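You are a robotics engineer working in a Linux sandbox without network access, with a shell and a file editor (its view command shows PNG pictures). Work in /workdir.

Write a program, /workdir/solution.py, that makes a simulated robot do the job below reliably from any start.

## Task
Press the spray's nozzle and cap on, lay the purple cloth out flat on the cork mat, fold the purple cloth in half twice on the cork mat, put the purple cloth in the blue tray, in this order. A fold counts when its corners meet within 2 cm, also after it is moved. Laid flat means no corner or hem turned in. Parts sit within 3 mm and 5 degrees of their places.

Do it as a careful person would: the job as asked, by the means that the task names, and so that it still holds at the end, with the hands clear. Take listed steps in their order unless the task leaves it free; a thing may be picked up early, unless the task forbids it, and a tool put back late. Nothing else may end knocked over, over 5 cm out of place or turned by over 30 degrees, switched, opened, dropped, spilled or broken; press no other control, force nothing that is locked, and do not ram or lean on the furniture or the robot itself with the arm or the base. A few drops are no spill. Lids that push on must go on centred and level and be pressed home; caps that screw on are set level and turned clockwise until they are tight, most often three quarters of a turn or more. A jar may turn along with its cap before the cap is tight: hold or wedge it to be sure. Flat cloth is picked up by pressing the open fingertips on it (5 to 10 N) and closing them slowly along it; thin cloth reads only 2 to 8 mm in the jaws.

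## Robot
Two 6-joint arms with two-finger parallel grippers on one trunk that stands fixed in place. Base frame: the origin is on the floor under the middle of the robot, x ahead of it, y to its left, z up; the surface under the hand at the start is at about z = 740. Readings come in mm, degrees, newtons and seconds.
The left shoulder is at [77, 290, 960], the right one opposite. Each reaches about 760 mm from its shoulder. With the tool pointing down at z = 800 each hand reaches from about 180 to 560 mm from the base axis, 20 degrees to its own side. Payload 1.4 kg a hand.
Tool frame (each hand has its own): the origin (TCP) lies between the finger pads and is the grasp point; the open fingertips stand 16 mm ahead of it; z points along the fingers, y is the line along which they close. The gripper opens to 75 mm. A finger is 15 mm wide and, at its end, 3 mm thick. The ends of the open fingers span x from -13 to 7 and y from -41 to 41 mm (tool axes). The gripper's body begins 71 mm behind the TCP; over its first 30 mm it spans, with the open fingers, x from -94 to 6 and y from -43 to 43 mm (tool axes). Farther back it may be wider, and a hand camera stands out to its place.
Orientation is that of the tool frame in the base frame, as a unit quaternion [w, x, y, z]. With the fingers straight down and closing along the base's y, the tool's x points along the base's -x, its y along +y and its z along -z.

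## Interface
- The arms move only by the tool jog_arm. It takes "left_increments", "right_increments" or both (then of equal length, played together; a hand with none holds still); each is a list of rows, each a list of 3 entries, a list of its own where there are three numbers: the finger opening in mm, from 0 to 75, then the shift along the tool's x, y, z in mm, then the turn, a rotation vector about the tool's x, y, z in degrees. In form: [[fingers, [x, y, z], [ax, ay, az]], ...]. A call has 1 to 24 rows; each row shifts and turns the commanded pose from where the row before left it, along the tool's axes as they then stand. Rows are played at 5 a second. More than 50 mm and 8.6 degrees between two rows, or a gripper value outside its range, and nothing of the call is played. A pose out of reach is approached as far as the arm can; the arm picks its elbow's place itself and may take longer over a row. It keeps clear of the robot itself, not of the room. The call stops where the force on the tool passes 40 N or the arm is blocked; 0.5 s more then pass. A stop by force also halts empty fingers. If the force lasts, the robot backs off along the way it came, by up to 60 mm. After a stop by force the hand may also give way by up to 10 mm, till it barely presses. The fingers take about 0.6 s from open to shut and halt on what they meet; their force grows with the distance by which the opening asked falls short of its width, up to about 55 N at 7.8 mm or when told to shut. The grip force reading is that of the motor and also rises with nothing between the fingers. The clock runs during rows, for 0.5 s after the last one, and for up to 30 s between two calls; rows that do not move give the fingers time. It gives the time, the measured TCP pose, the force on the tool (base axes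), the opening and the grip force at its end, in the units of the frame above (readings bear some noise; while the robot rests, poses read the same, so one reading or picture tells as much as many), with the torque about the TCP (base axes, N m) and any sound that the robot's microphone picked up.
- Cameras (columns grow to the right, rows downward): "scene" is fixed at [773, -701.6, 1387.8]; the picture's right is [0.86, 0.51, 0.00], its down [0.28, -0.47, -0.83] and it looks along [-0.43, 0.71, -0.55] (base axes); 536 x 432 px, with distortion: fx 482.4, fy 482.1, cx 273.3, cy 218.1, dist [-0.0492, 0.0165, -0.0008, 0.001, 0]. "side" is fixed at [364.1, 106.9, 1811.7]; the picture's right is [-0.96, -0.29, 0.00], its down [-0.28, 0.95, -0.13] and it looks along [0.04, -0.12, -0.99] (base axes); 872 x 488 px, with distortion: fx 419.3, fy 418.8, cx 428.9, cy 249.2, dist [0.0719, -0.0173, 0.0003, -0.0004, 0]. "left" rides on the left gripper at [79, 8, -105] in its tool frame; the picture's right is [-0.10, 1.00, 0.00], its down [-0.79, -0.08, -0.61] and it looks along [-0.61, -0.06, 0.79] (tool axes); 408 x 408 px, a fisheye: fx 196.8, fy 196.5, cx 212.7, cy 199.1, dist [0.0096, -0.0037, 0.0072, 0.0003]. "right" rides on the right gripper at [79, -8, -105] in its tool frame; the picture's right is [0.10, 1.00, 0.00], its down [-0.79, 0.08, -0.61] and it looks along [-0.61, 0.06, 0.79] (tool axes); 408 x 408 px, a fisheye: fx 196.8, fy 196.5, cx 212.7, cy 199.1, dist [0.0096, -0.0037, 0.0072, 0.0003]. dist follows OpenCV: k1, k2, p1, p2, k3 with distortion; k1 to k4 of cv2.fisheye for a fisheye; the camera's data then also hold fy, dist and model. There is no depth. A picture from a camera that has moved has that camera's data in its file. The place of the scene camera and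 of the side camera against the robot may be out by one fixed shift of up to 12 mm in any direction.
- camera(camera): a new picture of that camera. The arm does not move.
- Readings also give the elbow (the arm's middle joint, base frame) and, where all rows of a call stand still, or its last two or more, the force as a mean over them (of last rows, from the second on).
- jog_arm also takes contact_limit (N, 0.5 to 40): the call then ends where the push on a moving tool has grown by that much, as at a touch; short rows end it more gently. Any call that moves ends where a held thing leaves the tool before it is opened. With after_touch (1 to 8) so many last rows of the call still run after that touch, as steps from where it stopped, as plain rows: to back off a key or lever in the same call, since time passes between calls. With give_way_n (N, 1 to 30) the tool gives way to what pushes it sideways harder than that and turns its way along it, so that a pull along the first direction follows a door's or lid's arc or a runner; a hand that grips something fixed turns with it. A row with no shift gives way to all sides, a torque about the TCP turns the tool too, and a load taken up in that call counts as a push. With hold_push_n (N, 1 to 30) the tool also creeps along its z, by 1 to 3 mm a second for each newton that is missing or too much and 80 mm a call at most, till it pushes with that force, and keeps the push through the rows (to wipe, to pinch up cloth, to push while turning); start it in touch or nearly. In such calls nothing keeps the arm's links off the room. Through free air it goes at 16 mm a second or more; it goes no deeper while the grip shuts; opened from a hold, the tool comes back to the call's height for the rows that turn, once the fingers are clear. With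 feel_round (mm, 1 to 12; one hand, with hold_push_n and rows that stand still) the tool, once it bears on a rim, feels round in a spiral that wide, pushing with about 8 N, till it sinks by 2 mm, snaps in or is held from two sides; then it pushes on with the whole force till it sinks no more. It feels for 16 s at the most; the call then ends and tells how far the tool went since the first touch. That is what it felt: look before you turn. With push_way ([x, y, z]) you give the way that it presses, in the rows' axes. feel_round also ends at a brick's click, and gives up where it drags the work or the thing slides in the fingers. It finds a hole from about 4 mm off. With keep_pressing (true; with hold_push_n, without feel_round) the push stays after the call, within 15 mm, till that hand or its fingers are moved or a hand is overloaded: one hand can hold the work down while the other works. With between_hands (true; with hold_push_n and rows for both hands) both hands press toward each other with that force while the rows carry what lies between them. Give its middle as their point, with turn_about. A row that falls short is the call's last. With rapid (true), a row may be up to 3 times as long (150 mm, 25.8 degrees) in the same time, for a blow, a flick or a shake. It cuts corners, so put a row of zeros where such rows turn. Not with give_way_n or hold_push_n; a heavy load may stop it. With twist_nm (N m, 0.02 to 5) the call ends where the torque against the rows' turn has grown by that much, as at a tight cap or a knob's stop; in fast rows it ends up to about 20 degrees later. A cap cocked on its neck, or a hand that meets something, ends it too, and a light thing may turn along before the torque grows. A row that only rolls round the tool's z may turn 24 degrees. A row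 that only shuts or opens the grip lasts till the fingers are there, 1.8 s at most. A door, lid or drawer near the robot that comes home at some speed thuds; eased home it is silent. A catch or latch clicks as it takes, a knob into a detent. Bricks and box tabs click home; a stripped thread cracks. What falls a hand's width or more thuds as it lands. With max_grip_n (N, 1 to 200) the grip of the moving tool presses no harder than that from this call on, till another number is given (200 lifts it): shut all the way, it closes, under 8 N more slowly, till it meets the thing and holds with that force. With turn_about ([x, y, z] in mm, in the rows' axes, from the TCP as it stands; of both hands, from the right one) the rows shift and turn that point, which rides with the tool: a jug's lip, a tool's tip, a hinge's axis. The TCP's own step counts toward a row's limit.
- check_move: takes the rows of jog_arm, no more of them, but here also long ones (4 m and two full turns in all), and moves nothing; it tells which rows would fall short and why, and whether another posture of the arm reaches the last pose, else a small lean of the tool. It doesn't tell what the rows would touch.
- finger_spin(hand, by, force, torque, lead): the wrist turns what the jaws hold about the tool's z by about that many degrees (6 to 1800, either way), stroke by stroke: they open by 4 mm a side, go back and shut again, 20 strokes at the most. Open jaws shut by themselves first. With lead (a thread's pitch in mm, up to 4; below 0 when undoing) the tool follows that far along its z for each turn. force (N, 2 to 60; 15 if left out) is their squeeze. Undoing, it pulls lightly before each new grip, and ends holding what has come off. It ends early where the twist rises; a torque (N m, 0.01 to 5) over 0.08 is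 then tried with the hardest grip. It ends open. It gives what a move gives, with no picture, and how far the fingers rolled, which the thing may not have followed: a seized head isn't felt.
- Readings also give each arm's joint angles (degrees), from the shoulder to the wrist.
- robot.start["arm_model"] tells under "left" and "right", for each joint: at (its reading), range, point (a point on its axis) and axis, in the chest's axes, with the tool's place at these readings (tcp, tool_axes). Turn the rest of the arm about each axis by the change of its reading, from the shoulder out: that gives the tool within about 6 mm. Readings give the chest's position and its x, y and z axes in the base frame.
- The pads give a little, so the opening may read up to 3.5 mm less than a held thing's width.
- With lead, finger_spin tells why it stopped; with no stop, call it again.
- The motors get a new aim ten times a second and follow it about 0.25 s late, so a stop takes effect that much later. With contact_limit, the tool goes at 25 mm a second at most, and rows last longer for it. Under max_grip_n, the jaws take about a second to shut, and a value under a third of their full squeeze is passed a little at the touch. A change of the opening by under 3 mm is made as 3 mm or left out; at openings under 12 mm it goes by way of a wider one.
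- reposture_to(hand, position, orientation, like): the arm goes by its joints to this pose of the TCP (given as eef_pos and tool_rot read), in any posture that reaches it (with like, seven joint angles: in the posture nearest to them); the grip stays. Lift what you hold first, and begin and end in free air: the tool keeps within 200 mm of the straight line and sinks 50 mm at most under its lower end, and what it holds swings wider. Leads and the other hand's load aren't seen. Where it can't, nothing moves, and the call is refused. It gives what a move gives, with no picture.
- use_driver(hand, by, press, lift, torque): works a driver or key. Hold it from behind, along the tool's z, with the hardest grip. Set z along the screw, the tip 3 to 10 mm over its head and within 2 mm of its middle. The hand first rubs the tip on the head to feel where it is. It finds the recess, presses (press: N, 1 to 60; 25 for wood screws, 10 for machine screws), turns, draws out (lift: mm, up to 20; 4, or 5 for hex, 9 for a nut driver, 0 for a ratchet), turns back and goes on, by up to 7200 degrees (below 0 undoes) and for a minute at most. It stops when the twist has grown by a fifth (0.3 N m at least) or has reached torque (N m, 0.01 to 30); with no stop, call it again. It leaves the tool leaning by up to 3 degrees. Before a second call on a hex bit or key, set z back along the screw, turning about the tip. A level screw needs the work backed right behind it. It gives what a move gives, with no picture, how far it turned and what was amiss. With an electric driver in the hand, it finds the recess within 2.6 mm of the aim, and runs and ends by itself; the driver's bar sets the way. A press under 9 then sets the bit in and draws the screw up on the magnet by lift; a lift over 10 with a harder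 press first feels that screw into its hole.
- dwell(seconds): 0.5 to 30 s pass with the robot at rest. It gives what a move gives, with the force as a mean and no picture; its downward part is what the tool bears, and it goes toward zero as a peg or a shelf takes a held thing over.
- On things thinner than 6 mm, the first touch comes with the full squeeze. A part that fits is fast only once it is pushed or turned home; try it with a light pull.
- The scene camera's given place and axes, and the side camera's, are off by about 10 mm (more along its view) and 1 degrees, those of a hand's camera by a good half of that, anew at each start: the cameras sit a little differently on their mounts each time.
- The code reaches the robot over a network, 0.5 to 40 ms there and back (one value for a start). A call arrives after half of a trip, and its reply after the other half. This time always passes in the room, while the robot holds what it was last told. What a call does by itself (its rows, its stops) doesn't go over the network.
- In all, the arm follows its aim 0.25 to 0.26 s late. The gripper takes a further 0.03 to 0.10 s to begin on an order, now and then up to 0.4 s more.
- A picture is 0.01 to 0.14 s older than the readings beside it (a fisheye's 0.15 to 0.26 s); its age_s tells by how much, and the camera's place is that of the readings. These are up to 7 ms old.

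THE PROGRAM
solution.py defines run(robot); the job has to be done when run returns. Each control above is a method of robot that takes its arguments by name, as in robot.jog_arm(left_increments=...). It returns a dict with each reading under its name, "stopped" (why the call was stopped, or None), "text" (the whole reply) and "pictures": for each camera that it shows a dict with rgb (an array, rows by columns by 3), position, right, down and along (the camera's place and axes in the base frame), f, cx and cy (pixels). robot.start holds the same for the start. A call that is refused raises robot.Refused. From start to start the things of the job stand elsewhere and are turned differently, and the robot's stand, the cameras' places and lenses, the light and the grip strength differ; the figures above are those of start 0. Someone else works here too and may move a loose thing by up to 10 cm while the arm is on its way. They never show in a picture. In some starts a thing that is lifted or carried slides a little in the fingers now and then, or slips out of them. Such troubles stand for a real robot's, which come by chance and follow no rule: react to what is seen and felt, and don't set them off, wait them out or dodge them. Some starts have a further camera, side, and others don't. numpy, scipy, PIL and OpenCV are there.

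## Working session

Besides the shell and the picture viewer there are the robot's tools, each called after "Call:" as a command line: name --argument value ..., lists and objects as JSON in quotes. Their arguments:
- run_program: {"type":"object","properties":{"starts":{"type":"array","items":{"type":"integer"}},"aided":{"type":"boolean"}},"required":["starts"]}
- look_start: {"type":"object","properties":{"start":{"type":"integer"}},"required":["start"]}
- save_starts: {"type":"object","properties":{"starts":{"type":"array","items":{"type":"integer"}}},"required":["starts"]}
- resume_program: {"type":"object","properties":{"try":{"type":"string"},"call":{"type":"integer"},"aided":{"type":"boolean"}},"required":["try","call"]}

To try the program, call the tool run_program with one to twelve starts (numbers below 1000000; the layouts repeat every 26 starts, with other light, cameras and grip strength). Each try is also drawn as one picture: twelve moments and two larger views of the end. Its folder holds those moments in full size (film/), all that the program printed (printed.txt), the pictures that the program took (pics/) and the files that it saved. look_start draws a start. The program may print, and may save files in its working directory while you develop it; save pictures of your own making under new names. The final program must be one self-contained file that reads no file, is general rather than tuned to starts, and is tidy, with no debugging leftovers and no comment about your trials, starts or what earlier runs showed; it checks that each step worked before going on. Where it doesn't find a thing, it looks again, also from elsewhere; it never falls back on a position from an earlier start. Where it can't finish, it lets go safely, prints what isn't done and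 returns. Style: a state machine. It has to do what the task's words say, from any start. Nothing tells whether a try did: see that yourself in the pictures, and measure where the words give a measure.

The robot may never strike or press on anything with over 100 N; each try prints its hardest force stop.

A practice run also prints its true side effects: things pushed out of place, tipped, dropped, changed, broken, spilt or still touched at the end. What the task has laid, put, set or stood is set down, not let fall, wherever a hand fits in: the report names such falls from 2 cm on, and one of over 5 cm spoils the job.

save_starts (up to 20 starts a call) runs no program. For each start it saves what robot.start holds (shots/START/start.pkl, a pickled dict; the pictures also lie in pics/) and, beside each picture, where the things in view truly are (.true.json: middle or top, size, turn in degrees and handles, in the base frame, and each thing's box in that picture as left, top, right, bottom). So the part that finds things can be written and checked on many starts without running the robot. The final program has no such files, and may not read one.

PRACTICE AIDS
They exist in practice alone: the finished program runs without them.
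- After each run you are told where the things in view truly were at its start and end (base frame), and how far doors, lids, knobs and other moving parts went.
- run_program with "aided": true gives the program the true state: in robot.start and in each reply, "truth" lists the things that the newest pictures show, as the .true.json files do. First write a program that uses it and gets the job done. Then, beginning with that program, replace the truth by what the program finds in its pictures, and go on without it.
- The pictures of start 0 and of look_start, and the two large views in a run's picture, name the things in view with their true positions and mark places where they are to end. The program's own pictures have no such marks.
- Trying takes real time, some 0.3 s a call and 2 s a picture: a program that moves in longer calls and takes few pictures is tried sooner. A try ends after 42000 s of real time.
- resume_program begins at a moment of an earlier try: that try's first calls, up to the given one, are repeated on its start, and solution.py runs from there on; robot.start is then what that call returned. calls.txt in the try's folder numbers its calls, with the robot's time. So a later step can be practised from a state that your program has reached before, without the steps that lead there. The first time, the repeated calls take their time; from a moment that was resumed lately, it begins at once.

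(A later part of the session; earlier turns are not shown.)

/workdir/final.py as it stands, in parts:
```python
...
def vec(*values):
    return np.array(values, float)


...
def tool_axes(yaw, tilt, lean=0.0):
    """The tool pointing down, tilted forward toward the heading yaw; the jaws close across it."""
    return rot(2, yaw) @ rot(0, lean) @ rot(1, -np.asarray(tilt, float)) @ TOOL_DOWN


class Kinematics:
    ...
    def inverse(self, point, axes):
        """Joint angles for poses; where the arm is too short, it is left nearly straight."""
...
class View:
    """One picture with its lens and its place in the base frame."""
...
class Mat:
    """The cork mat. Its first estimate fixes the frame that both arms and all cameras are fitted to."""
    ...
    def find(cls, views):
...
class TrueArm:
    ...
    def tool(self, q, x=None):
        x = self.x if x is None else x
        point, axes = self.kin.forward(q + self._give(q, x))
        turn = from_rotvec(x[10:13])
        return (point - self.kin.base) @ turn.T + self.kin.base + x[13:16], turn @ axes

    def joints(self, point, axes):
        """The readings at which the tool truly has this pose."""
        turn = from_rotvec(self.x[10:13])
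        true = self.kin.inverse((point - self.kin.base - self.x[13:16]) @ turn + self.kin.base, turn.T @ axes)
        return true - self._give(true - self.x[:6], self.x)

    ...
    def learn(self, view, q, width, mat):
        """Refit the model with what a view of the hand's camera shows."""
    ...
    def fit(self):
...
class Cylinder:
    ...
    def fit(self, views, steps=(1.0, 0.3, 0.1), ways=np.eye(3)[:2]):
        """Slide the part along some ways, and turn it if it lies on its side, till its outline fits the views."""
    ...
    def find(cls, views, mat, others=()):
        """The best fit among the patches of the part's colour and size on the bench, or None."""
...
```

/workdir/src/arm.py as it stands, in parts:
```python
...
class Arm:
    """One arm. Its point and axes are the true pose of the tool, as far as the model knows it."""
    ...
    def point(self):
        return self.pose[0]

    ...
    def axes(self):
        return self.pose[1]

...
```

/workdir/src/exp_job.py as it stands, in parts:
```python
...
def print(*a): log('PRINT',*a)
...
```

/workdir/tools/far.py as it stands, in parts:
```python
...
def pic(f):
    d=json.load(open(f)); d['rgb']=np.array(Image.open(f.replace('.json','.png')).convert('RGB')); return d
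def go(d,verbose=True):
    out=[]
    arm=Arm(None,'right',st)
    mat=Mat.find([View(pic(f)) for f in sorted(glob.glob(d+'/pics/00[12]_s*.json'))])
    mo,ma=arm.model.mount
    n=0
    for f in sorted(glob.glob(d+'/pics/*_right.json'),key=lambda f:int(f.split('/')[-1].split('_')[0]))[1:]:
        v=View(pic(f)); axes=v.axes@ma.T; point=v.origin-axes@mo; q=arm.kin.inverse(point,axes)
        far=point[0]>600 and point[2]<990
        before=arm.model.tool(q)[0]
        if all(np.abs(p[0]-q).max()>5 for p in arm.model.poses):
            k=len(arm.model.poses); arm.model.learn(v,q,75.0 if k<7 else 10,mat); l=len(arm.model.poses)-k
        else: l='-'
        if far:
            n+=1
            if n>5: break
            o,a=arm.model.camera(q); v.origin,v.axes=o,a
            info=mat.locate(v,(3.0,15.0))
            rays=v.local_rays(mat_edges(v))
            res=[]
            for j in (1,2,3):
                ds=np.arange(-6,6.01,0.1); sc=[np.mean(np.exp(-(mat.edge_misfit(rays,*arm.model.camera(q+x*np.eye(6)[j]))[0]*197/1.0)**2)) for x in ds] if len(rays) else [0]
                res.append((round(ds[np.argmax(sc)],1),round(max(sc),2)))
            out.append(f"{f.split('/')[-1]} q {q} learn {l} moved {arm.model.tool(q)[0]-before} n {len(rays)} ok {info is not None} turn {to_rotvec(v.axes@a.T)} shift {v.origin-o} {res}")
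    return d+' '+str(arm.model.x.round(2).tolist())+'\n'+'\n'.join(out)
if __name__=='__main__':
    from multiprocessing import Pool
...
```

```bash
cd /workdir && time OMP_NUM_THREADS=1 tools/py tools/far4.py runs/14[023]_start* 2>&1 | tail -40
```

```text
140_start54 c2-log [ 0.  -0.4  0. ] elev -0.91 agree 0.79 mis -0.4 0.4 -> 3.4 -9.4 side 0.1 0.3 off 61   d 3.8 -9.8
140_start56 c2-log [0.1 0.5 0. ] elev -0.90 agree 0.78 mis 1.5 -1.3 -> 1.6 -2.2 side 0.5 0.7 off 97   d 0.1 -0.9
140_start59 c2-log [-0.1  0.3  0. ] elev -0.90 agree 0.81 mis 0.3 -0.6 -> 4.6 -12.7 side -0.1 0.9 off 78   d 4.3 -12.1
140_start60 c2-log [0. 0. 0.] elev -0.87 agree 0.68 mis 0.3 -0.0 -> 3.0 -5.7 side 0.3 0.4 off -84   d 2.7 -5.7
140_start61 c2-log [-0.2  0.   0. ] elev -0.90 agree 0.80 mis 0.1 0.1 -> 3.4 -7.5 side -0.0 0.0 off 56   d 3.3 -7.6
runs/140_start63 none
140_start64 c2-log [0.3 0.1 0. ] elev -0.90 agree 0.75 mis 0.3 -0.7 -> 2.9 -6.8 side -0.0 -0.5 off 89   d 2.6 -6.1
140_start66 c2-log [-0.1  0.1  0. ] elev -0.90 agree 0.76 mis 0.5 -0.5 -> 2.6 -6.3 side 1.0 0.2 off -65   d 2.1 -5.8
140_start71 c2-log [0.3 0.2 0. ] elev -0.76 agree 0.86 mis 1.0 -2.8 -> -0.8 -0.4 side 0.8 0.8 off 4   d -1.8 2.4
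140_start72 c2-log [0.2 0.3 0. ] elev -0.90 agree 0.70 mis -0.1 -0.1 -> 1.3 -4.3 side 0.2 0.4 off 60   d 1.4 -4.2
140_start74 c2-log [-0.1  0.4  0. ] elev -0.91 agree 0.77 mis -0.5 1.3 -> 2.6 -7.3 side -0.5 -0.7 off 79   d 3.1 -8.6
140_start76 c2-log [-0.7  0.1  0. ] elev -0.94 agree 0.73 mis 1.0 -0.6 -> 4.0 -12.3 side 0.1 -0.1 off -84   d 3.0 -11.7
142_start26 c2-log [0.2 0.7 0. ] elev -0.90 agree 0.77 mis 0.8 0.1 -> 3.0 -5.6 side 0.3 0.5 off -79   d 2.2 -5.7
142_start27 c2-log [-0.4 -0.1  0. ] elev -0.90 agree 0.64 mis 0.5 -0.2 -> 3.5 -8.4 side 0.5 -0.1 off -69   d 3.0 -8.2
142_start29 c2-log [-0.2  0.2  0. ] elev -0.90 agree 0.79 mis 0.4 0.9 -> 2.7 -4.7 side 0.1 0.2 off -30   d 2.3 -5.6
142_start31 c2-log [ 0.  -0.3  0. ] elev -0.91 agree 0.71 mis 0.7 -0.1 -> 0.9 -0.7 side 0.0 -0.4 off -95   d 0.2 -0.6
142_start32 c2-log [ 0.4 -0.1  0. ] elev -0.82 agree 0.79 mis 3.4 -1.3 -> 7.5 -8.0 side -0.0 -0.1 off 93   d 4.1 -6.7
142_start36 c2-log [0.  0.2 0. ] elev -0.93 agree 0.67 mis -0.9 0.0 -> 3.0 -12.2 side -0.3 -0.3 off 3   d 3.9 -12.2
142_start39 c2-log [-0.1 -0.5  0. ] elev -0.90 agree 0.75 mis 0.3 0.7 -> 1.8 -3.3 side 1.1 1.1 off -21   d 1.5 -4.0
142_start41 c2-log [0.3 0.2 0. ] elev -0.91 agree 0.73 mis 0.3 1.0 -> 3.8 -8.6 side -0.3 -0.3 off 92   d 3.5 -9.6
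142_start42 c2-log [0.2 0.1 0. ] elev -0.91 agree 0.75 mis 0.4 0.6 -> 1.0 -1.3 side -0.8 -0.5 off 86   d 0.6 -1.9
142_start43 c2-log [-0.2  0.   0. ] elev -0.90 agree 0.71 mis 0.3 0.9 -> 3.6 -7.2 side 0.0 0.0 off 20   d 3.3 -8.1
142_start45 c2-log [-0.3  0.2  0. ] elev -0.72 agree 0.84 mis -2.9 4.0 -> 1.3 -0.9 side 1.0 1.2 off -23   d 4.2 -4.9
142_start47 c2-log [-0.4  0.2  0. ] elev -0.87 agree 0.74 mis -0.5 0.0 -> 1.5 -4.6 side 0.9 0.1 off -69   d 2.0 -4.6
143_start100 c2-log [ 0.1 -0.2  0. ] elev -0.90 agree 0.77 mis -0.6 1.1 -> 2.6 -6.7 side 0.1 -0.2 off 98   d 3.2 -7.8
143_start103 c2-log [0.1 0.2 0. ] elev -0.83 agree 0.79 mis 1.3 -0.8 -> 1.1 -0.5 side -0.1 -0.1 off 3   d -0.2 0.3
143_start80 c2-log [0.  0.1 0. ] elev -0.90 agree 0.73 mis 0.6 0.2 -> 2.1 -3.6 side 0.8 0.8 off -8   d 1.5 -3.8
143_start82 c2-log [0.2 0.3 0. ] elev -0.87 agree 0.80 mis 1.5 -0.6 -> 1.1 -0.1 side -0.2 0.1 off 103   d -0.4 0.5
143_start85 c2-log [ 0.5 -0.4  0. ] elev -0.91 agree 0.73 mis 0.4 -0.2 -> 2.2 -5.1 side 1.0 0.8 off 28   d 1.8 -4.9
143_start86 c2-log [ 0.  -0.1  0. ] elev -0.88 agree 0.70 mis 0.6 0.2 -> 1.5 -2.4 side 0.7 0.5 off -87   d 0.9 -2.6
143_start87 c2-log [ 0.1 -0.2  0. ] elev -0.90 agree 0.77 mis 0.3 0.3 -> 3.4 -7.7 side 0.0 -0.3 off 96   d 3.1 -8.0
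143_start89 c2-log [-3.2  4.5  0. ] elev -0.83 agree 0.70 mis -1.3 1.1 -> 1.6 -3.8 side -0.5 -0.6 off -84   d 2.9 -4.9
143_start90 c2-log [0.5 0.1 0. ] elev -0.89 agree 0.75 mis 0.1 0.4 -> 2.6 -5.7 side 0.2 0.4 off 91   d 2.5 -6.1
143_start92 c2-log [-0.6  0.1  0. ] elev -0.85 agree 0.78 mis 1.9 -1.8 -> 2.9 -3.5 side 0.9 1.1 off -81   d 1.0 -1.7
143_start96 c2-log [0.  0.2 0. ] elev -0.85 agree 0.81 mis 1.0 -1.5 -> 3.3 -5.9 side -0.0 -0.1 off 43   d 2.3 -4.4
143_start98 c2-log [-0.1  0.2  0. ] elev -0.91 agree 0.77 mis 0.9 0.4 -> 1.2 -0.8 side 0.1 0.6 off 73   d 0.3 -1.2
real	0m28.086s
user	0m48.404s
sys	0m0.647s
```

```bash
cd /workdir && cat > tools/pushes.py <<'E'
import sys,re
for d in sys.argv[1:]:
    print('==',d[5:]); n=0
    for l in open(d+'/dev.txt'):
        if 'MISALIGN' in l: m=l.split('MISALIGN')[1].strip()
        elif 'touched' in l: t=l.split()[-1]
        elif re.search(r'pushed [-0-9]',l): p=l.split('pushed')[1].strip()
        elif 'pushed [' in l:
            a,b=eval(l.split('pushed')[1]); n+=1
            if n<=int(__import__('os').environ.get('N',7)): print('  ',a[0],m,'| t',t,'|',p,'| true',[round(x-y,1) for x,y in zip(a[1],b[1])],'tilt',a[3],b[3])
        elif 'RESULT' in l or 'PRINT' in l or 'END' in l or 'hangs' in l: print('     ',l.strip()[:110])
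E
N=5 python3 tools/pushes.py runs/149_start{23,49,75,101,127,309,97,123,71} | grep -v PRINT; sed -n '/MISALIGN/,/pushed \[/p' runs/149_start127/dev.txt | head -32 | cut -c1-100;  sed -n '/MISALIGN/,/pushed \[/p' runs/149_start71/dev.txt | head -21 | cut -c1-100
```

```text
== 149_start23
   nozzle ahead 1.3 side -0.4 z -2.5 (19, 37) | t 3.52 | -0.0 18.52 -15.24 -6.02 True | true [0.0, 0.0, 57.0] tilt 1 0
      [123] RESULT nozzle [0.  0.  1.1] [0.93, 0.88, 1.0, 0.46]
   cap ahead 0.9 side -0.5 z -1.8 (19, 38) | t -18.08 | 0.0 19.48 -12.74 -6.82 True | true [0.0, 0.0, 54.0] tilt 0 0
      [257] RESULT cap [0. 0. 1.] [1.0, 0.83, 1.0, 0.46]
      [257] END 292.3 {'finding the mat': 1, 'putting the nozzle on': 1, 'putting the cap on': 1, 'standing the cap 
== 149_start49
   nozzle ahead 2.0 side 0.1 z -1.9 (-15, 38) | t 5.74 | -0.0 30.9 -21.13 -9.69 False | true [2.0, -1.0, 64.0] tilt 0 0
   nozzle ahead 6.2 side -0.1 z -2.7 (-14, 33) | t 0.28 | -2.0 36.65 -17.89 -11.9 False | true [3.0, -1.0, 64.0] tilt 1 0
   nozzle ahead 5.2 side 1.0 z -1.0 (-13, 32) | t -3.89 | -3.5 35.8 2.93 4.74 False | true [4.0, -1.0, 65.0] tilt 2 1
   nozzle ahead -1.2 side 0.0 z -1.6 (-14, 36) | t 6.03 | 1.8 20.74 -9.57 2.16 False | true [-3.0, 1.0, 65.0] tilt 4 1
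   nozzle ahead 2.1 side 0.9 z -1.4 (-14, 36) | t 4.0 | 3.5 17.19 -13.36 -3.66 True | true [0.0, -1.0, 58.0] tilt 4 0
      [256] RESULT nozzle [0.  0.  0.8] [0.99, 0.88, 0.97, 0.49]
      [387] END 445.4 {'finding the mat': 1, 'putting the nozzle on': 2, 'putting the cap on': 1, 'standing the cap 
== 149_start75
   nozzle ahead 2.7 side -0.1 z -1.8 (-14, 37) | t 3.52 | -0.0 19.94 -14.55 -5.33 True | true [1.0, 1.0, 57.0] tilt 1 1
      [123] RESULT nozzle [0.  0.  0.5] [1.0, 0.9, 0.99, 0.48]
   cap ahead 0.9 side -0.4 z -1.3 (19, 38) | t -18.72 | 0.0 16.17 -9.54 -4.26 True | true [1.0, 1.0, 53.0] tilt 1 1
      [254] RESULT cap [0.  0.  0.6] [1.0, 0.82, 1.0, 0.48]
      [254] END 284.2 {'finding the mat': 1, 'putting the nozzle on': 1, 'putting the cap on': 1, 'standing the cap 
== 149_start101
   nozzle ahead 1.8 side 0.3 z -2.3 (-14, 38) | t 6.7 | -0.0 19.6 -10.15 2.25 False | true [1.0, -1.1, 64.0] tilt 1 0
   nozzle ahead 0.1 side 0.5 z -1.8 (-15, 37) | t 5.69 | -2.0 25.05 -29.32 -17.93 True | true [-1.0, 1.0, 57.0] tilt 1 1
      [154] RESULT nozzle [0.  0.  0.9] [1.0, 0.81, 1.0, 0.46]
      [388] END 425.2 {'finding the mat': 1, 'putting the nozzle on': 1, 'putting the cap on': 7, 'standing the cap 
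== 149_start127
   nozzle ahead 3.6 side 0.4 z -2.3 (19, 37) | t 5.98 | -0.0 31.92 -21.78 -10.09 False | true [4.0, -0.1, 64.0] tilt 1 0
   nozzle ahead 6.0 side -1.3 z -1.7 (18, 33) | t 1.43 | -2.0 36.92 -19.57 -12.44 False | true [3.0, 0.9, 64.0] tilt 3 0
   nozzle ahead 19.7 side 5.8 z 35.5 (-59, 38) | t -11.62 | 0.0 0.72 0.0 -5.92 False | true [15.5, -13.5, 87.0] tilt 1 90
   nozzle ahead 16.7 side 6.6 z 35.2 (-59, 38) | t -12.12 | 2.0 0.09 0.0 -6.42 False | true [13.5, -13.5, 86.0] tilt 1 90
   nozzle ahead 16.5 side 6.3 z 34.7 (-59, 38) | t -12.02 | 3.5 0.53 0.0 -6.32 False | true [15.5, -12.5, 86.0] tilt 1 90
      [542] END 580.7 {'finding the mat': 1, 'putting the nozzle on': 3} wall 555
== 149_start309
   nozzle ahead 2.9 side -0.5 z -2.2 (9, 35) | t 2.03 | -0.0 17.7 -13.21 -5.49 True | true [0.0, 1.0, 57.0] tilt 2 0
      [216] RESULT nozzle [0.  0.  0.6] [0.99, 0.87, 0.99, 0.48]
      [390] END 451.7 {'finding the mat': 1, 'putting the nozzle on': 2, 'standing the nozzle up': 1, 'putting the c
== 149_start97
   nozzle ahead -0.3 side 1.3 z 0.1 (-9, 37) | t -1.71 | 0.0 16.86 -13.3 -9.31 True | true [0.0, 0.0, 57.0] tilt 0 0
      [117] RESULT nozzle [ 0.  0. -2.] [0.82, 0.76, 0.95, 0.85]
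   cap ahead 1.7 side 0.4 z -3.6 (-19, 37) | t -7.03 | 0.0 5.7 -18.78 -1.81 False | true [2.0, 0.0, 56.0] tilt 8 0
   cap ahead 0.1 side 1.0 z -3.0 (-19, 37) | t -21.39 | 2.0 17.35 -11.0 -8.4 True | true [3.0, -1.0, 53.0] tilt 4 4
      [279] RESULT cap [ 0.   0.  -0.8] [0.97, 0.79, 1.0, 0.87]
      [279] END 315.5 {'finding the mat': 1, 'putting the nozzle on': 1, 'putting the cap on': 2, 'standing the cap 
== 149_start123
   nozzle ahead -1.0 side 0.6 z 0.1 (-19, 36) | t 0.15 | 0.0 18.94 -11.18 -5.34 False | true [4.0, -1.0, 64.0] tilt 1 0
   nozzle ahead -1.5 side 0.2 z 1.6 (-19, 37) | t -1.61 | 2.0 18.59 -14.21 -10.12 True | true [0.0, 0.0, 57.0] tilt 2 0
      [172] RESULT nozzle [ 0.   0.  -1.2] [0.88, 0.81, 0.81, 0.87]
   cap ahead -1.4 side 0.5 z 0.3 (-9, 35) | t -23.46 | 0.0 10.95 -7.55 -7.01 True | true [1.0, 0.0, 53.0] tilt 1 1
      [304] RESULT cap [ 0.   0.  -1.1] [0.98, 0.79, 0.9, 0.87]
      [304] END 336.7 {'finding the mat': 1, 'putting the nozzle on': 2, 'putting the cap on': 1, 'standing the cap 
== 149_start71
   nozzle ahead 1.1 side 0.7 z -1.2 (0, 36) | t 2.08 | -0.0 17.34 -15.36 -7.58 False | true [9.0, 1.1, 61.0] tilt 35 0
   nozzle ahead -6.6 side -0.8 z 5.6 (-39, 37) | t -11.74 | 0.0 1.25 0.0 -6.04 False | true [-5.0, 2.0, 60.0] tilt 39 2
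   nozzle ahead -8.4 side -0.7 z 7.3 (-39, 37) | t -12.58 | 2.0 1.32 0.0 -6.88 False | true [-5.0, 3.0, 60.0] tilt 39 1
   nozzle ahead -9.2 side -1.3 z 7.9 (-39, 37) | t -12.12 | 3.5 0.4 0.0 -6.42 False | true [-6.0, 4.0, 60.0] tilt 40 0
   nozzle ahead -9.7 side -1.1 z 8.2 (-39, 37) | t -12.0 | -1.8 0.18 0.0 -6.3 False | true [-9.0, 6.0, 60.0] tilt 40 0
      [388] END 421.0 {'finding the mat': 1, 'putting the nozzle on': 3, 'standing the nozzle up': 1} wall 415
[96]    MISALIGN ahead 3.6 side 0.4 z -2.3 (19, 37)
[97]       sink 0.0 [-0.6 -1.7 27.4] [ 0.9 -0.1  0.2] False
[98]       sink 0.0 [ 0.  -1.2 26.2] [ 1.2 -0.5  0.4] False
[99]       sink 0.0 [-0.1 -0.8 23.3] [0.5 0.2 0.3] False
[100]       sink 0.0 [-0.6 -0.4 19.9] [ 1.1 -0.3  0.3] False
[101]       sink 0.0 [ 0.  -0.2 19.3] [-0.1 -0.   0.4] False
[102]       sink 0.0 [ 0.3  0.2 16.7] [ 0.4 -0.1  0.7] False
[103]       sink 0.0 [ 0.3  0.4 14.8] [-0.1  0.2  0.9] False
[104]       sink 0.0 [ 1.4  0.  13.7] [-0.3  0.4  1.2] False
[105]       sink 5.2 [ 9.6  0.6 17.7] [ 1.1 -0.2  5.5] False
[105]    touched 5.98
[106]       sink 4.8 [ 2.4  0.6 15.6] [-0.8 -0.8  5.2] False
[107]       sink 4.6 [ 2.   0.3 15.1] [-1.2 -0.2  5. ] False
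[108]       sink 9.9 [ 3.4 -0.8 16.7] [ 0.3 -0.7 10.3] False
[109]       sink 10.6 [ 3.   0.5 16.6] [ 1.1 -0.7 11. ] False
[110]       sink 9.8 [ 1.7 -0.4 15. ] [ 0.7 -0.2 10.1] False
[111]       sink 14.2 [ 2.7 -0.1 16. ] [ 0.4 -0.5 14.5] False
[112]       sink 14.3 [ 2.4 -0.1 15.2] [-1.1 -0.5 14.6] False
[113]       sink 17.5 [ 2.8  0.3 15.6] [ 0.2 -0.3 17.8] False
[114]       sink 18.9 [ 2.7 -0.3 15.3] [-0.6 -0.1 19.3] False
[115]       sink 22.8 [ 3.2  0.6 14.4] [-2.8 -0.9 23.1] False
[116]       sink 23.7 [ 2.9  0.6 11.7] [-1.5 -0.8 24. ] False
[117]       sink 24.3 [ 2.5 -0.5 10.4] [ 0.1 -0.  24.6] False
[118]       sink 24.9 [2.  0.4 9. ] [ 1.1 -0.4 25.2] False
[119]       sink 28.8 [ 3.3 -0.3  9.4] [-0.7 -0.2 29.1] False
[120]       sink 31.6 [ 3.9 -0.2  9.8] [ 0.5 -0.2 31.9] False
[120]    pushed -0.0 31.92 -21.78 -10.09 False
[120]     pushed [('nozzle', [644.4, -248.5, 861.0], 88.0, 1), ('bottle', [640.4, -248.4, 797.0], -2
[128]    MISALIGN ahead 6.0 side -1.3 z -1.7 (18, 33)
[129]       sink 0.0 [ 1.3 -0.5 14.1] [ 1.2 -0.3  6.2] False
[130]       sink 0.0 [ 6.5  0.5 13.1] [3.  0.4 6.8] False
[131]       sink 0.0 [ 6.7  0.4 12.7] [3.3 0.1 7.7] False
[93]    MISALIGN ahead 1.1 side 0.7 z -1.2 (0, 36)
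[94]       sink 0.0 [ 2.9 -0.3 15.8] [ 3.4 -0.4  0.1] False
[95]       sink 0.0 [ 2.5  0.2 14.3] [3.6 0.  0.6] False
[96]       sink 0.0 [ 1.8  0.6 13.4] [ 2.8 -0.5  1.1] False
[97]       sink 0.0 [ 2.3 -0.  12.9] [ 2.4 -0.1  2.7] False
[98]       sink 0.0 [ 2.9  0.6 14.8] [-0.6 -0.3  1.8] False
[99]       sink 3.8 [ 3.4  0.6 13.8] [ 1.5 -0.2  4.4] False
[99]    touched 2.08
[100]       sink 4.7 [ 1.4 -0.5 13.1] [0.8 0.2 5.3] False
[101]       sink 7.2 [ 1.1  0.5 13.6] [ 0.1 -0.1  7.8] False
[102]       sink 7.4 [ 1.2  0.3 13.3] [-1.2  0.2  8.1] False
[103]       sink 10.5 [ 1.4 -0.3 14.2] [-0.2 -0.2 11.1] False
[104]       sink 9.9 [ 0.9 -0.3 13.1] [-0.8 -0.3 10.5] False
[105]       sink 14.0 [ 2.2  0.2 14.4] [-1.2 -0.1 14.6] False
[106]       sink 13.3 [ 1.7  0.  13. ] [-3.  -0.  13.9] False
[107]       sink 17.2 [ 1.9 -0.4 13.9] [-1.5  0.1 17.8] False
[108]       sink 17.6 [ 2.3 -0.6 13.2] [-2.9  0.3 18.2] False
[109]       sink 19.2 [ 1.  -0.3 12. ] [-1.2 -0.3 19.8] False
[110]       sink 16.7 [ 7.9 -0.9  7.7] [ 0.1  0.5 17.3] False
[110]    pushed -0.0 17.34 -15.36 -7.58 False
[110]     pushed [('nozzle', [685.4, -311.5, 858.0], 70.0, 35), ('bottle', [676.4, -312.6, 797.0], -
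```

```bash
cd /workdir && cat > tools/far5.py <<'E'
from far import *
def go(d):
    arm=Arm(None,'right',st); M=arm.model
    mat=Mat.find([View(pic(f)) for f in sorted(glob.glob(d+'/pics/00[12]_s*.json'))])
    mo,ma=M.mount; x0=None
    for f in sorted(glob.glob(d+'/pics/*_right.json'),key=lambda f:int(f.split('/')[-1].split('_')[0]))[1:]:
        v=View(pic(f)); axes=v.axes@ma.T; point=v.origin-axes@mo; q=arm.kin.inverse(point,axes)
        p=M.tool(q)[0]
        if x0 is None and point[0]>600 and point[2]<990: x0=M.x.copy()
        if p[2]>772 and all(np.abs(k[0]-q).max()>5 for k in M.poses): M.learn(v,q,75.0 if len(M.poses)<12 else 10,mat)
    P=[(vec(x,y,755),tool_axes(0,t)) for x,y,t in ((330,-200,0),(480,-200,20),(620,-200,35))]
    def diff(): return [ (M.tool(M.joints(*p))[0]-M.tool(M.joints(*p),x0)[0]).round(1).tolist() for p in P]
    a=diff(); n=len(M.poses); sh=sorted(round(p[0][1]) for p in M.poses)[-16:]
    M.poses=[p for p in M.poses if p[0][1]<45]; M.fit(); M.fit()
    return f"{d[5:]} q1 {[round(M.joints(*p)[1]) for p in P]} drag {a} n {n} -> {len(M.poses)} {diff()} {sh}"
if __name__=='__main__':
    from multiprocessing import Pool
    with Pool(2) as p:
        for r in p.map(go,sys.argv[1:]): print(r)
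E
OMP_NUM_THREADS=1 tools/py tools/far5.py runs/149_start{97,123,23,75}; grep -E "PRINT|found|take |turn |grasp|RESULT" runs/149_start309/dev.txt | cut -c1-220 | tail -22;  grep -E "PRINT|found|take |turn |grasp|RESULT" runs/149_start101/dev.txt | cut -c1-220 | tail -28
```

```text
149_start97 q1 [29, 39, 55] drag [[1.8, 1.2, -0.8], [-0.8, 0.2, -3.0], [-3.3, -0.4, -7.5]] n 33 -> 23 [[0.4, 0.2, -0.0], [0.4, 0.3, -0.1], [0.3, 0.3, -0.1]] [24, 28, 29, 29, 30, 33, 46, 48, 53, 55, 55, 57, 58, 61, 63, 65]
149_start123 q1 [31, 40, 56] drag [[2.5, 0.9, -1.0], [-0.2, -0.0, -3.7], [-3.0, -0.5, -9.0]] n 39 -> 29 [[0.9, 0.1, -0.2], [0.9, 0.2, -0.3], [0.9, 0.3, -0.3]] [29, 29, 30, 30, 35, 35, 46, 55, 56, 56, 57, 58, 61, 61, 61, 65]
149_start23 q1 [35, 45, 63] drag [[0.7, 0.6, -0.5], [0.5, 0.2, -0.8], [0.2, -0.2, -1.2]] n 32 -> 23 [[0.7, 0.7, -0.4], [0.6, 0.3, -0.3], [0.4, -0.0, -0.2]] [23, 27, 28, 28, 38, 40, 40, 45, 46, 48, 52, 55, 55, 55, 60, 66]
149_start75 q1 [33, 43, 60] drag [[0.3, 0.6, -0.4], [0.1, -0.2, -0.7], [-0.2, -0.9, -1.1]] n 34 -> 25 [[0.5, 0.6, -0.5], [0.3, 0.2, -0.7], [0.2, -0.1, -1.0]] [25, 28, 38, 39, 39, 44, 45, 51, 53, 53, 53, 54, 56, 56, 58, 65]
[57]     found [('bottle', [656.2, -253.6, 797.0], -25.0, 0), ('nozzle', [422.2, -253.9, 748.0], 79.0, 0), ('cap', [366.9, -360.7, 753.0], -176.0, 90)]
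[63]    take (4, 35) 80.82 0.22
[82]    grasp [ 421.4 -254.3  748. ] 1.0 [-0.2  0.4 -0.1]
[108]     found [('bottle', [656.2, -253.6, 797.0], -25.0, 0), ('nozzle', [360.1, -274.7, 747.0], 108.0, 88), ('cap', [366.9, -360.7, 753.0], -176.0, 90)]
[114]    turn nozzle (14, 45) (-105, -42) 80.8 21.73 [ 0.  -0.1 -1. ]
[132]    grasp [ 359.4 -275.4  745.7] 1.0 [-0.5  0.8  1.1]
[155]    take (25, 35) 80.63 0.19
[175]    grasp [ 394.5 -157.3  751.3] 1.0 [-0.7  0.6 -0.6]
[216] RESULT nozzle [0.  0.  0.6] [0.99, 0.87, 0.99, 0.48]
[226]     found [('bottle', [660.2, -253.6, 797.0], -25.0, 0), ('nozzle', [660.2, -252.6, 854.0], -2.0, 2), ('cap', [366.9, -360.7, 753.0], -176.0, 90)]
[232]    turn cap (4, -35) (-65, 50) 164.21 68.83 [ 0.   0.1 -1. ]
[253]    grasp [ 366.3 -360.4  753. ] 0.99 [ 0.3 -0.   0.2]
[277]    take (25, 38) 82.24 0.16
[299]    grasp [ 393.6 -156.2  761.1] 0.62 [-0.5  0.5 -0.3]
[337]     found [('bottle', [660.2, -253.6, 797.0], -25.0, 0), ('nozzle', [660.2, -252.6, 854.0], -2.0, 2), ('cap', [479.4, -205.0, 760.0], 140.0, 168)]
[347]     found [('bottle', [660.2, -253.6, 797.0], -25.0, 0), ('nozzle', [660.2, -252.6, 854.0], -2.0, 2), ('cap', [479.4, -205.0, 760.0], 140.0, 168)]
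[353]    turn cap (-65, 42) (95, -48) 484.44 0.0 [-0.1  1.  -0. ]
[375]    grasp [ 481.7 -208.   759.1] 0.71 [-0.7 -0.3  0.6]
[57]     found [('bottle', [642.3, -262.1, 797.0], -25.0, 0), ('nozzle', [408.3, -261.3, 748.0], 79.0, 0), ('cap', [352.4, -367.9, 753.0], -176.0, 90)]
[63]    take (5, 38) 81.78 0.12
[82]    grasp [ 408.  -263.8  748.7] 1.0 [ 0.2  0.8 -0.5]
[154] RESULT nozzle [0.  0.  0.9] [1.0, 0.81, 1.0, 0.46]
[164]     found [('bottle', [643.3, -263.1, 797.0], -26.0, 0), ('nozzle', [643.3, -263.1, 854.0], 54.0, 1), ('cap', [352.4, -367.9, 753.0], -176.0, 90)]
[170]    turn cap (4, -33) (-65, 50) 158.39 33.09 [-0.   0.1 -1. ]
[190]     found [('bottle', [643.3, -263.1, 797.0], -26.0, 0), ('nozzle', [643.3, -263.1, 854.0], 54.0, 1), ('cap', [315.0, -418.6, 753.0], 122.0, 90)]
[196]    turn cap (29, -40) (-65, 50) 93.71 54.34 [-0. -0. -1.]
[214]    grasp [ 313.6 -419.9  753.1] 0.96 [ 1.  -0.7 12.9]
[225]     found [('bottle', [643.3, -263.1, 797.0], -26.0, 0), ('nozzle', [643.3, -263.1, 854.0], 54.0, 1), ('cap', [315.0, -418.6, 753.0], 122.0, 90)]
[231]    turn cap (29, -40) (-65, 50) 99.55 55.68 [-0. -0. -1.]
[249]    grasp [ 313.4 -419.6  753.1] 0.97 [ 0.6 -0.4 13.3]
[260]     found [('bottle', [643.3, -263.1, 797.0], -26.0, 0), ('nozzle', [643.3, -263.1, 854.0], 54.0, 1), ('cap', [315.0, -418.6, 753.0], 122.0, 90)]
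[266]    turn cap (29, -40) (-65, 50) 82.42 52.06 [-0. -0. -1.]
[284]    grasp [ 313.5 -419.7  753.1] 0.96 [ 1.2 -1.  13.4]
[295]     found [('bottle', [643.3, -263.1, 797.0], -26.0, 0), ('nozzle', [643.3, -263.1, 854.0], 54.0, 1), ('cap', [315.0, -418.6, 753.0], 122.0, 90)]
[301]    turn cap (35, -40) (-65, 50) 104.32 55.96 [ 0.  0. -1.]
[319]    grasp [ 313.1 -420.3  753.1] 0.96 [ 1.2 -1.9 13.9]
[330]     found [('bottle', [643.3, -263.1, 797.0], -26.0, 0), ('nozzle', [643.3, -263.1, 854.0], 54.0, 1), ('cap', [315.0, -418.6, 753.0], 122.0, 90)]
[336]    turn cap (29, -40) (-65, 50) 93.81 54.44 [-0. -0. -1.]
[353]    grasp [ 313.7 -419.9  753.1] 0.97 [ 0.2  0.6 13.5]
[364]     found [('bottle', [643.3, -263.1, 797.0], -26.0, 0), ('nozzle', [643.3, -263.1, 854.0], 54.0, 1), ('cap', [315.0, -418.6, 753.0], 122.0, 90)]
[370]    turn cap (29, -40) (-65, 50) 76.61 50.75 [-0. -0. -1.]
[388]    grasp [ 313.3 -420.8  753.1] 0.96 [ 0.7 -0.3 13. ]
```

```bash
cd /workdir && cat src/cloth.py
```

```text
# ---------------------------------------------------------------- handling the cloth

SHUT = 1.2  # the opening asked for to hold cloth
FIRM = 0.9  # the least opening read with a fresh grip on it


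def outline_in(views, plan, z=MAT_Z + 2.0):
    """The outline of the largest patch of cloth that views show, or None."""
    round_brush = cv2.getStructuringElement(cv2.MORPH_ELLIPSE, (9, 9))
    patches = blobs(cv2.morphologyEx(cloth_map(views, plan, z).astype(np.uint8), cv2.MORPH_CLOSE, round_brush), 4000)
    return Outline(patches[0], plan, views) if patches else None


def survey(rig, aside=0.0):
    """The cloth's outline, seen from above by both hands' cameras, which follow it if it lies off the mat's middle."""
    centre = rig.mat.centre
    plan = TopMap(centre - [260.0, 400.0, 0.0], centre + [340.0, 520.0, 0.0])
    for otherwise in (150.0, -70.0, 0.0):
        poses = {arm: (vec(min(centre[0] - 90.0, 410.0), centre[1] + arm.kin.sign * 150.0 + aside, 1010.0),
                       tool_axes(aside / 6.0 - arm.kin.sign * 25.0, 22.0)) for arm in rig.arms}
        glide(rig, poses, {arm: [OPEN] for arm in rig.arms})
        found = outline_in([arm.look() for arm in rig.arms], plan)
        better = otherwise if found is None else np.clip(found.centre[1] - centre[1], -70.0, 150.0)
        if found is not None and abs(better - aside) < 120.0:
            return found
        aside = better
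    raise Failed("the cloth is not to be seen")


def pinch_postures(spots):
    """Postures for the hands at spots, and their cost. A spot is a point for the fingertips and a direction for the jaws."""
    costs = {arm: 0.3 * np.abs(wrap(2.0 * (YAWS + 90.0 - heading(jaws)))) / 2.0 + 0.15 * np.abs(wrap(YAWS - outward(arm, tip)))
             + 0.7 * np.abs(TILTS - 10.0) + np.maximum(TILTS - 30.0, 0.0) + 1000.0 * (arm.rig.tray.beside(tip) < 30.0)
             for arm, (tip, jaws) in spots.items()}
    return best_postures({arm: spot[0] for arm, spot in spots.items()}, dict.fromkeys(spots, POSTURES), costs, (0.0, 70.0))


def hover(rig, seen, tips, postures):
    """Bring the hands over spots of the cloth and check that it still lies as it was seen. Returns the hands' views."""
    goals = {arm: tip_pose(tips[arm] + UP * 115.0, postures[arm]) if arm in tips else home(arm)
             for arm in rig.arms if arm not in holding(rig)}
    glide(rig, goals)
    rig.play({arm: path(arm.aimed, tip_pose(tips[arm] + UP * 70.0, postures[arm])) for arm in tips})
    views = {}
    for arm, tip in tips.items():
        if norm(tip_of(arm.pose) - tip - UP * 70.0) > 25.0:
            raise Failed(f"the {arm.side} hand did not get over the cloth")
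        view = views[arm] = arm.look()
        view.origin, view.axes = arm.model.camera(arm.q)
        near = (norm(seen.plan.xy - tip[:2]) < 70.0) & (ndimage.distance_transform_edt(seen.mask) > 8.0)
        missing = np.mean(seen.plan.of(view, bare(view.image), MAT_Z + 2.0)[near] > 0.5)
        log('   hover', arm.side, yt(postures[arm]), round(float(missing), 2))
        if missing > 0.15:
            raise Failed("the cloth is not where it was seen")
    return views


def slip_row(stopped):
    """The row in which a call ended because cloth slid off a pad, or 0. While the jaws close, that does no harm."""
    match = re.search(r"row (\d+).*left the tool", stopped or "")
    return int(match[1]) if match else 0


def stroke(shifts, openings, push):
    """Hand by hand, press the fingertips down and move the fingers from one opening to another while the hand shifts."""
    for arm, shift in shifts.items():
        shares = np.r_[np.zeros(9), np.linspace(0.0, 1.0, 8), 1.0]
        while len(shares) > 1:
            point, axes = arm.aimed
            poses = [(point + shift * (share - shares[0]), axes) if share > last else None for last, share in zip(shares, shares[1:])]
            stopped = arm.play(poses, np.interp(shares[1:], (0.0, 1.0), openings),
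                               hold_push_n=push, push_way=(arm.axes.T @ -UP).tolist(), max_grip_n=200.0)
            shares = shares[slip_row(stopped) or len(shares):]


def lower(rig, tips, postures, opening, height=12.0, rounds=1):
    """Bring the open fingertips to a height over spots, placed so that they land on them under a push."""
    goals = {arm: tip_pose(tips[arm] - 7.0 * at_height(postures[arm][:, 2], 0.0) + UP * height, postures[arm]) for arm in tips}
    rig.play({arm: path(arm.aimed, goals[arm], 15.0) + [None] for arm in tips}, dict.fromkeys(tips, [opening]))
    for _ in range(rounds):
        settle(rig, goals)


def pinch(rig, tips, postures, opening, shifts=None):
    """Pinch the cloth up at spots. A hand that gets nothing tries once more, pressing harder."""
    lower(rig, tips, postures, opening)
    stroke(shifts or dict.fromkeys(tips, np.zeros(3)), (opening, SHUT), 7.0)
    log('   pinch', [(arm.side[0], (tip_of(arm.pose) - tips[arm]).round(1).tolist(), arm.width, arm.force[2]) for arm in tips])
    for arm in set(tips) - set(holding(rig, FIRM)):
        rise(rig, [arm], UP * 12.0)
        lower(rig, {arm: at_height(tip_of(arm.pose), MAT_Z)}, postures, opening)
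        stroke({arm: np.zeros(3)}, (opening, SHUT), 10.0)
        log('   repinch', arm.side, arm.width)
    check_grip(rig, list(tips), opening)


def check_grip(rig, arms, opening):
    if set(holding(rig, FIRM)) != set(arms):
        release(rig, arms, opening)
        raise Failed("the fingers did not get the cloth")


def settle(rig, goals):
    """Work off what the soft joints have left of a move."""
    fixes = {arm: (arm.aimed[0] + 0.85 * (point - arm.point), from_rotvec(0.7 * to_rotvec(axes @ arm.axes.T)) @ arm.aimed[1])
             for arm, (point, axes) in goals.items()}
    rig.play({arm: [fix, None] for arm, fix in fixes.items()})


def rise(rig, arms, by=UP * 70.0):
    rig.play({arm: path(arm.pose, (arm.point + by, arm.axes), 12.0) for arm in arms})


def release(rig, arms, opening=40.0):
    rig.play(dict.fromkeys(arms, [None] * 4), dict.fromkeys(arms, np.linspace(SHUT, opening, 5)[1:]))
    rise(rig, arms)


def holding(rig, least=0.25):
    """The hands with cloth in their jaws. It thins out as it is carried."""
    return [arm for arm in rig.arms if arm.grip == SHUT and least < arm.width < 14.0]


def waypoints(stages, step=60.0):
    """Points at most a step apart on the straight ways between stages, without the first."""
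    points = []
    for a, b in zip(stages, stages[1:]):
        count = int(np.ceil(max(np.abs(b - a).max(), 1.0) / step))
        points += [a + (b - a) * k / count for k in range(1, count + 1)]
    return points


def carry(rig, ways, wishes, step=22.0):
    """Lead the cloth along ways, and check that it stays in the hands."""
    poses, cost = plan_carry({arm: arm.aimed for arm in ways}, ways, wishes, step)
    if cost > 1000.0:
        raise Failed("the hands cannot follow the way that the cloth has to go")
    stopped = rig.play(poses)
    if stopped or set(holding(rig)) != set(ways):
        raise Failed(f"the cloth was not carried all the way ({stopped or 'it left the fingers'})")


def work_place(rig):
    """Where the flat cloth's middle is to lie: all on the mat, as handy as may be, and with room between it and the bottle."""
    x, y, _ = rig.posts["bottle"][0]
    beside = min(abs(x - strip_edge(rig) + 14.0), abs(x - rig.mat.centre[0] + 110.0))
    least = y + 128.0 + np.sqrt(max(145.0 ** 2 - beside ** 2, 95.0 ** 2))
    return rig.mat.centre + np.clip(vec(450.0, max(least, 2.0), MAT_Z) - rig.mat.centre, [-16.0, 0.0, 0.0], [16.0, 20.0, 0.0])


def strip_edge(rig):
    """How far ahead the once folded cloth's loose edges are to lie."""
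    return max(rig.mat.centre[0] - 30.0, 430.0)


def drape(rig, arm):
    """Let the cloth hang from one hand and draw it across the mat, so that its lowest corner trails."""
    tip, side = tip_of(arm.aimed), arm.kin.sign
    middle = vec(min(rig.mat.centre[0], 470.0), *rig.mat.centre[1:])
    aside = 290.0 if arm is rig.left else min(rig.posts["bottle"][0][1] + 170.0 - middle[1], -60.0)
    way = waypoints([tip, at_height(tip, max(tip[2], MAT_Z + 120.0)), middle + vec(0.0, aside, 340.0),
                     middle + vec(0.0, side * -50.0, 40.0), middle + vec(0.0, side * -130.0, 16.0)])
    carry(rig, {arm: way}, {arm: [tool_axes(side * -45.0, 15.0)] * len(way)}, 26.0)
    release(rig, [arm])


def fetch(rig, seen, corners, depth=24.0):
    """Take the first of some corners that a hand reaches well, and drape the cloth from it."""
    options = []
    for rank, corner in enumerate(corners):
        tip = corner.point + unit(corner.inward + unit(seen.centre - corner.point)) * depth
        for arm in rig.arms:
            postures, cost = pinch_postures({arm: (tip, np.cross(UP, corner.inward))})
            options.append((cost + 40.0 * rank + 60.0 * (arm is rig.right), arm, tip, postures))
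    cost, arm, tip, postures = min(options, key=lambda option: option[0])
    if cost > 1000.0:
        raise Failed("the cloth is out of reach")
    hover(rig, seen, {arm: tip}, postures)
    pinch(rig, {arm: tip}, postures, 52.0)
    drape(rig, arm)


class Span:
    """Both hands holding the cloth. A stage is the middle between them, their line's turn from the y axis and their distance."""

    def __init__(self, rig):
        self.rig = rig
        self.first = self.stage()
        self.axes = {arm: rot(2, -self.first[3]) @ arm.axes for arm in rig.arms}

    def stage(self):
        left, right = (tip_of(arm.aimed) for arm in self.rig.arms)
        return np.r_[(left + right) / 2.0, wrap(heading(left - right) - 90.0), norm((left - right)[:2])]

    def go(self, stages, step=22.0, lean=0.0):
        """Go through stages, leaning the hands about their line by the end."""
        scale = vec(1.0, 1.0, 1.0, 3.0, 1.0)
        way = [stage / scale for stage in waypoints([stage * scale for stage in [self.stage()] + stages])]
        leans = np.linspace(0.0, lean, len(way) + 1)[1:]
        ways = {arm: [w[:3] + arm.kin.sign * w[4] / 2.0 * along(90.0 + w[3]) for w in way] for arm in self.axes}
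        wishes = {arm: [rot(2, w[3]) @ rot(1, -more) @ axes for w, more in zip(way, leans)] for arm, axes in self.axes.items()}
        carry(self.rig, ways, wishes, step)

    def tension(self):
        left, right = self.rig.arms
        return float((right.force - left.force) @ unit(left.point - right.point)) / 2.0

    def widen(self, by, rest):
        """Move the hands apart and wait for some rows."""
        out = along(90.0 + self.stage()[3]) * by / 2.0
        self.rig.play({arm: [(arm.aimed[0] + arm.kin.sign * out, arm.aimed[1])] + [None] * rest for arm in self.axes}, exact=True)
        if len(holding(self.rig)) < 2:
            raise Failed("the cloth left the fingers")

    def stretch(self, most):
        """Draw the hands apart till the cloth is taut, and ease off again. Returns their distance."""
        slack, pull = None, 0.0
        for _ in range(20):
            if self.stage()[4] > most or pull > 2.1:
                break
            self.widen(8.0 if pull > 1.0 else 12.0, 2)
            slack = min(self.tension(), 1.5) if slack is None else slack
            pull = self.tension() - slack
        log('   tension', round(self.tension(), 1), round(norm(tip_of(self.rig.left.pose) - tip_of(self.rig.right.pose))), round(self.stage()[4]))
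        self.widen(-9.0 - 3.0 * np.clip(pull - 2.6, -0.5, 3.0), 0)
        return self.stage()[4]


def hem_cost(seen, first, second):
    """How little the outline from one corner to another looks like a whole hem with clean corners."""
    chord = second.point - first.point
    stretch = seen.stretch(first.index, first.index + (second.index - first.index) % len(seen.points))
    bend = np.abs(np.cross(stretch - first.point, unit(chord))[:, 2]).max()
    length = 0.5 * max(SIDE - 6.0 - norm(chord), 0.0) + 1.5 * max(norm(chord) - SIDE - 6.0, 0.0)
    return length + 0.6 * bend + sum(0.3 * max(90.0 - c.angle, 0.0) + 0.6 * max(c.angle - 92.0, 0.0) for c in (first, second))


def grip_spot(corner, depth):
    return corner.point + corner.inward * depth, np.cross(UP, corner.inward)


def edge_holds(rig, ends, turn, toward):
    """Holds at two corners: on the edge between them if the cloth is to be laid toward the robot, else on the edges beside it."""
    holds = {}
    for arm, corner in zip(rig.arms, ends):
        side, other = sorted(corner.sides, key=lambda side: side @ along(turn + 90.0) * arm.kin.sign, reverse=not toward)
        inset = Hold.INSET + Hold.DEPTH * np.tan(np.radians(np.clip(90.0 - corner.angle, 0.0, 35.0)))
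        holds[arm] = Hold(corner.point, unit(other - (other @ side) * side), side, Hold.DEPTH, inset, turn)
    return holds


def choose_grips(rig, seen, corners, last, depth, by_edges, across):
    """The two corners to spread the cloth from, other than those held last: spots, postures and, if edges can be raked, holds.

    With across, a side edge is preferred, so that the cloth hangs the other way than before."""
    pairs = [(hem_cost(seen, a, b) + 60.0 * all(any(norm((c.point - p)[:2]) < 65.0 for p in last) for c in (a, b)), a, b)
             for a in corners for b in corners if norm(a.point - b.point) > 150.0]
    options = []
    for unlike, *pair in sorted(pairs, key=lambda pair: pair[0])[:5]:
        for ends in (pair, pair[::-1]):
            turn = wrap(heading(ends[0].point - ends[1].point) - 90.0)
            if abs(turn) > 115.0:
                continue
            toward = (seen.centre - ends[0].point) @ along(turn) > 0.0
            spots = {arm: grip_spot(corner, depth) for arm, corner in zip(rig.arms, ends)}
            ways = [({arm: spot[0] for arm, spot in spots.items()}, *pinch_postures(spots), None)]
            if by_edges:
                holds = edge_holds(rig, ends, turn, toward)
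                ways.append((*rake_postures(holds), holds))
            for tips, postures, cost, holds in ways:
                if cost < 1000.0:
                    pinched = (12.0 + 25.0 * (seen.area > 0.8)) * by_edges + 6.0 * toward
                    options.append((unlike + 0.06 * cost + (0.1 - 0.9 * across) * abs(turn) + pinched * (holds is None), tips, postures, holds))
    return min(options, key=lambda option: option[0])[1:] if options else None


def spread(rig, seen):
    """Hang the cloth taut between both hands and lay it on the mat, the held edge leading.

    Returns the way along x that it was laid, and whether the jaws could be levelled at the end."""
    def stage(x, z):
        return vec(x, place[1], MAT_Z + z, 0.0, width)

    span, place = Span(rig), work_place(rig)
    first = span.first
    way = -np.sign((seen.centre - first[:3]) @ along(first[3]))
    end = max(place[0] + 120.0, 566.0) if way > 0.0 else min(place[0] - 112.0, 392.0)
    start = np.clip(end - way * 390.0, 240.0, 710.0)
    width = first[4]
    span.go([first + vec(0.0, 0.0, 110.0, 0.0, 0.0), stage(np.clip(first[0], 380.0, 500.0), 320.0)], 30.0)
    width = span.stretch(330.0)
    span.go([stage(start, 308.0)], 30.0)
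    spy('hang')
    level, width = max(abs(end - start) - 275.0, 61.0), min(width, SIDE + 6.0)
    span.go([stage(start + way * 60.0, 240.0), stage(start + way * level, 240.0),
             stage(end - way * 24.0, 75.0), stage(end - way * 7.0, 32.0), stage(end, 12.0)])
    tips = {arm: tip_of(arm.aimed) for arm in rig.arms}
    costs = {arm: angle_between(POSTURES, span.axes[arm]) + angle_between(POSTURES, arm.axes)
             + strain(arm, *tip_pose(tip, halfway(POSTURES, arm.axes)), spare=-5.0) for arm, tip in tips.items()}
    postures, cost = best_postures(tips, dict.fromkeys(tips, POSTURES), costs)
    log('   laid', way, first[3], first[4], width, [(yt(span.axes[a]), ytl(a.axes), yt(postures[a])) for a in tips], round(cost))
    if cost < 1000.0:
        rig.play({arm: path(arm.aimed, tip_pose(tip, postures[arm])) for arm, tip in tips.items()})
    spy('laid')
    return way, cost < 1000.0


def spread_by_edges(rig, seen, holds):
    """Spread the cloth from two raked corners. Returns where they end."""
    take(rig, seen, holds)
    signs = {arm: -np.sign(arm.axes[:, 1] @ hold.way) for arm, hold in holds.items()}
    spread(rig, seen)
    ends = [tip_of(arm.pose) for arm in holds]
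    let_fall(rig, {arm: unit(at_height(arm.axes[:, 1], 0.0)) * sign for arm, sign in signs.items()}, 22.0, (9.0, 5.0), 20.0)
    return ends


def spread_by_pinches(rig, seen, tips, postures, opening):
    """Spread the cloth from two pinched corners, and smooth the pinches out. Returns where they end."""
    def gathered(axes, line):
        return 0.5 * opening * abs(axes[:, 1] @ line) * line

    hover(rig, seen, tips, postures)
    line = unit(tips[rig.left] - tips[rig.right])
    pinch(rig, tips, postures, opening, {arm: -arm.kin.sign * gathered(postures[arm], line) - UP for arm in tips})
    way, level = spread(rig, seen)
    if not level:
        release(rig, rig.arms)
        return []
    stroke({arm: arm.kin.sign * gathered(arm.axes, along(90.0)) + way * gathered(arm.axes, along(0.0)) for arm in tips}, (SHUT, opening), 4.0)
    ends = [tip_of(arm.pose) for arm in tips]
    rise(rig, rig.arms)
    return ends
```

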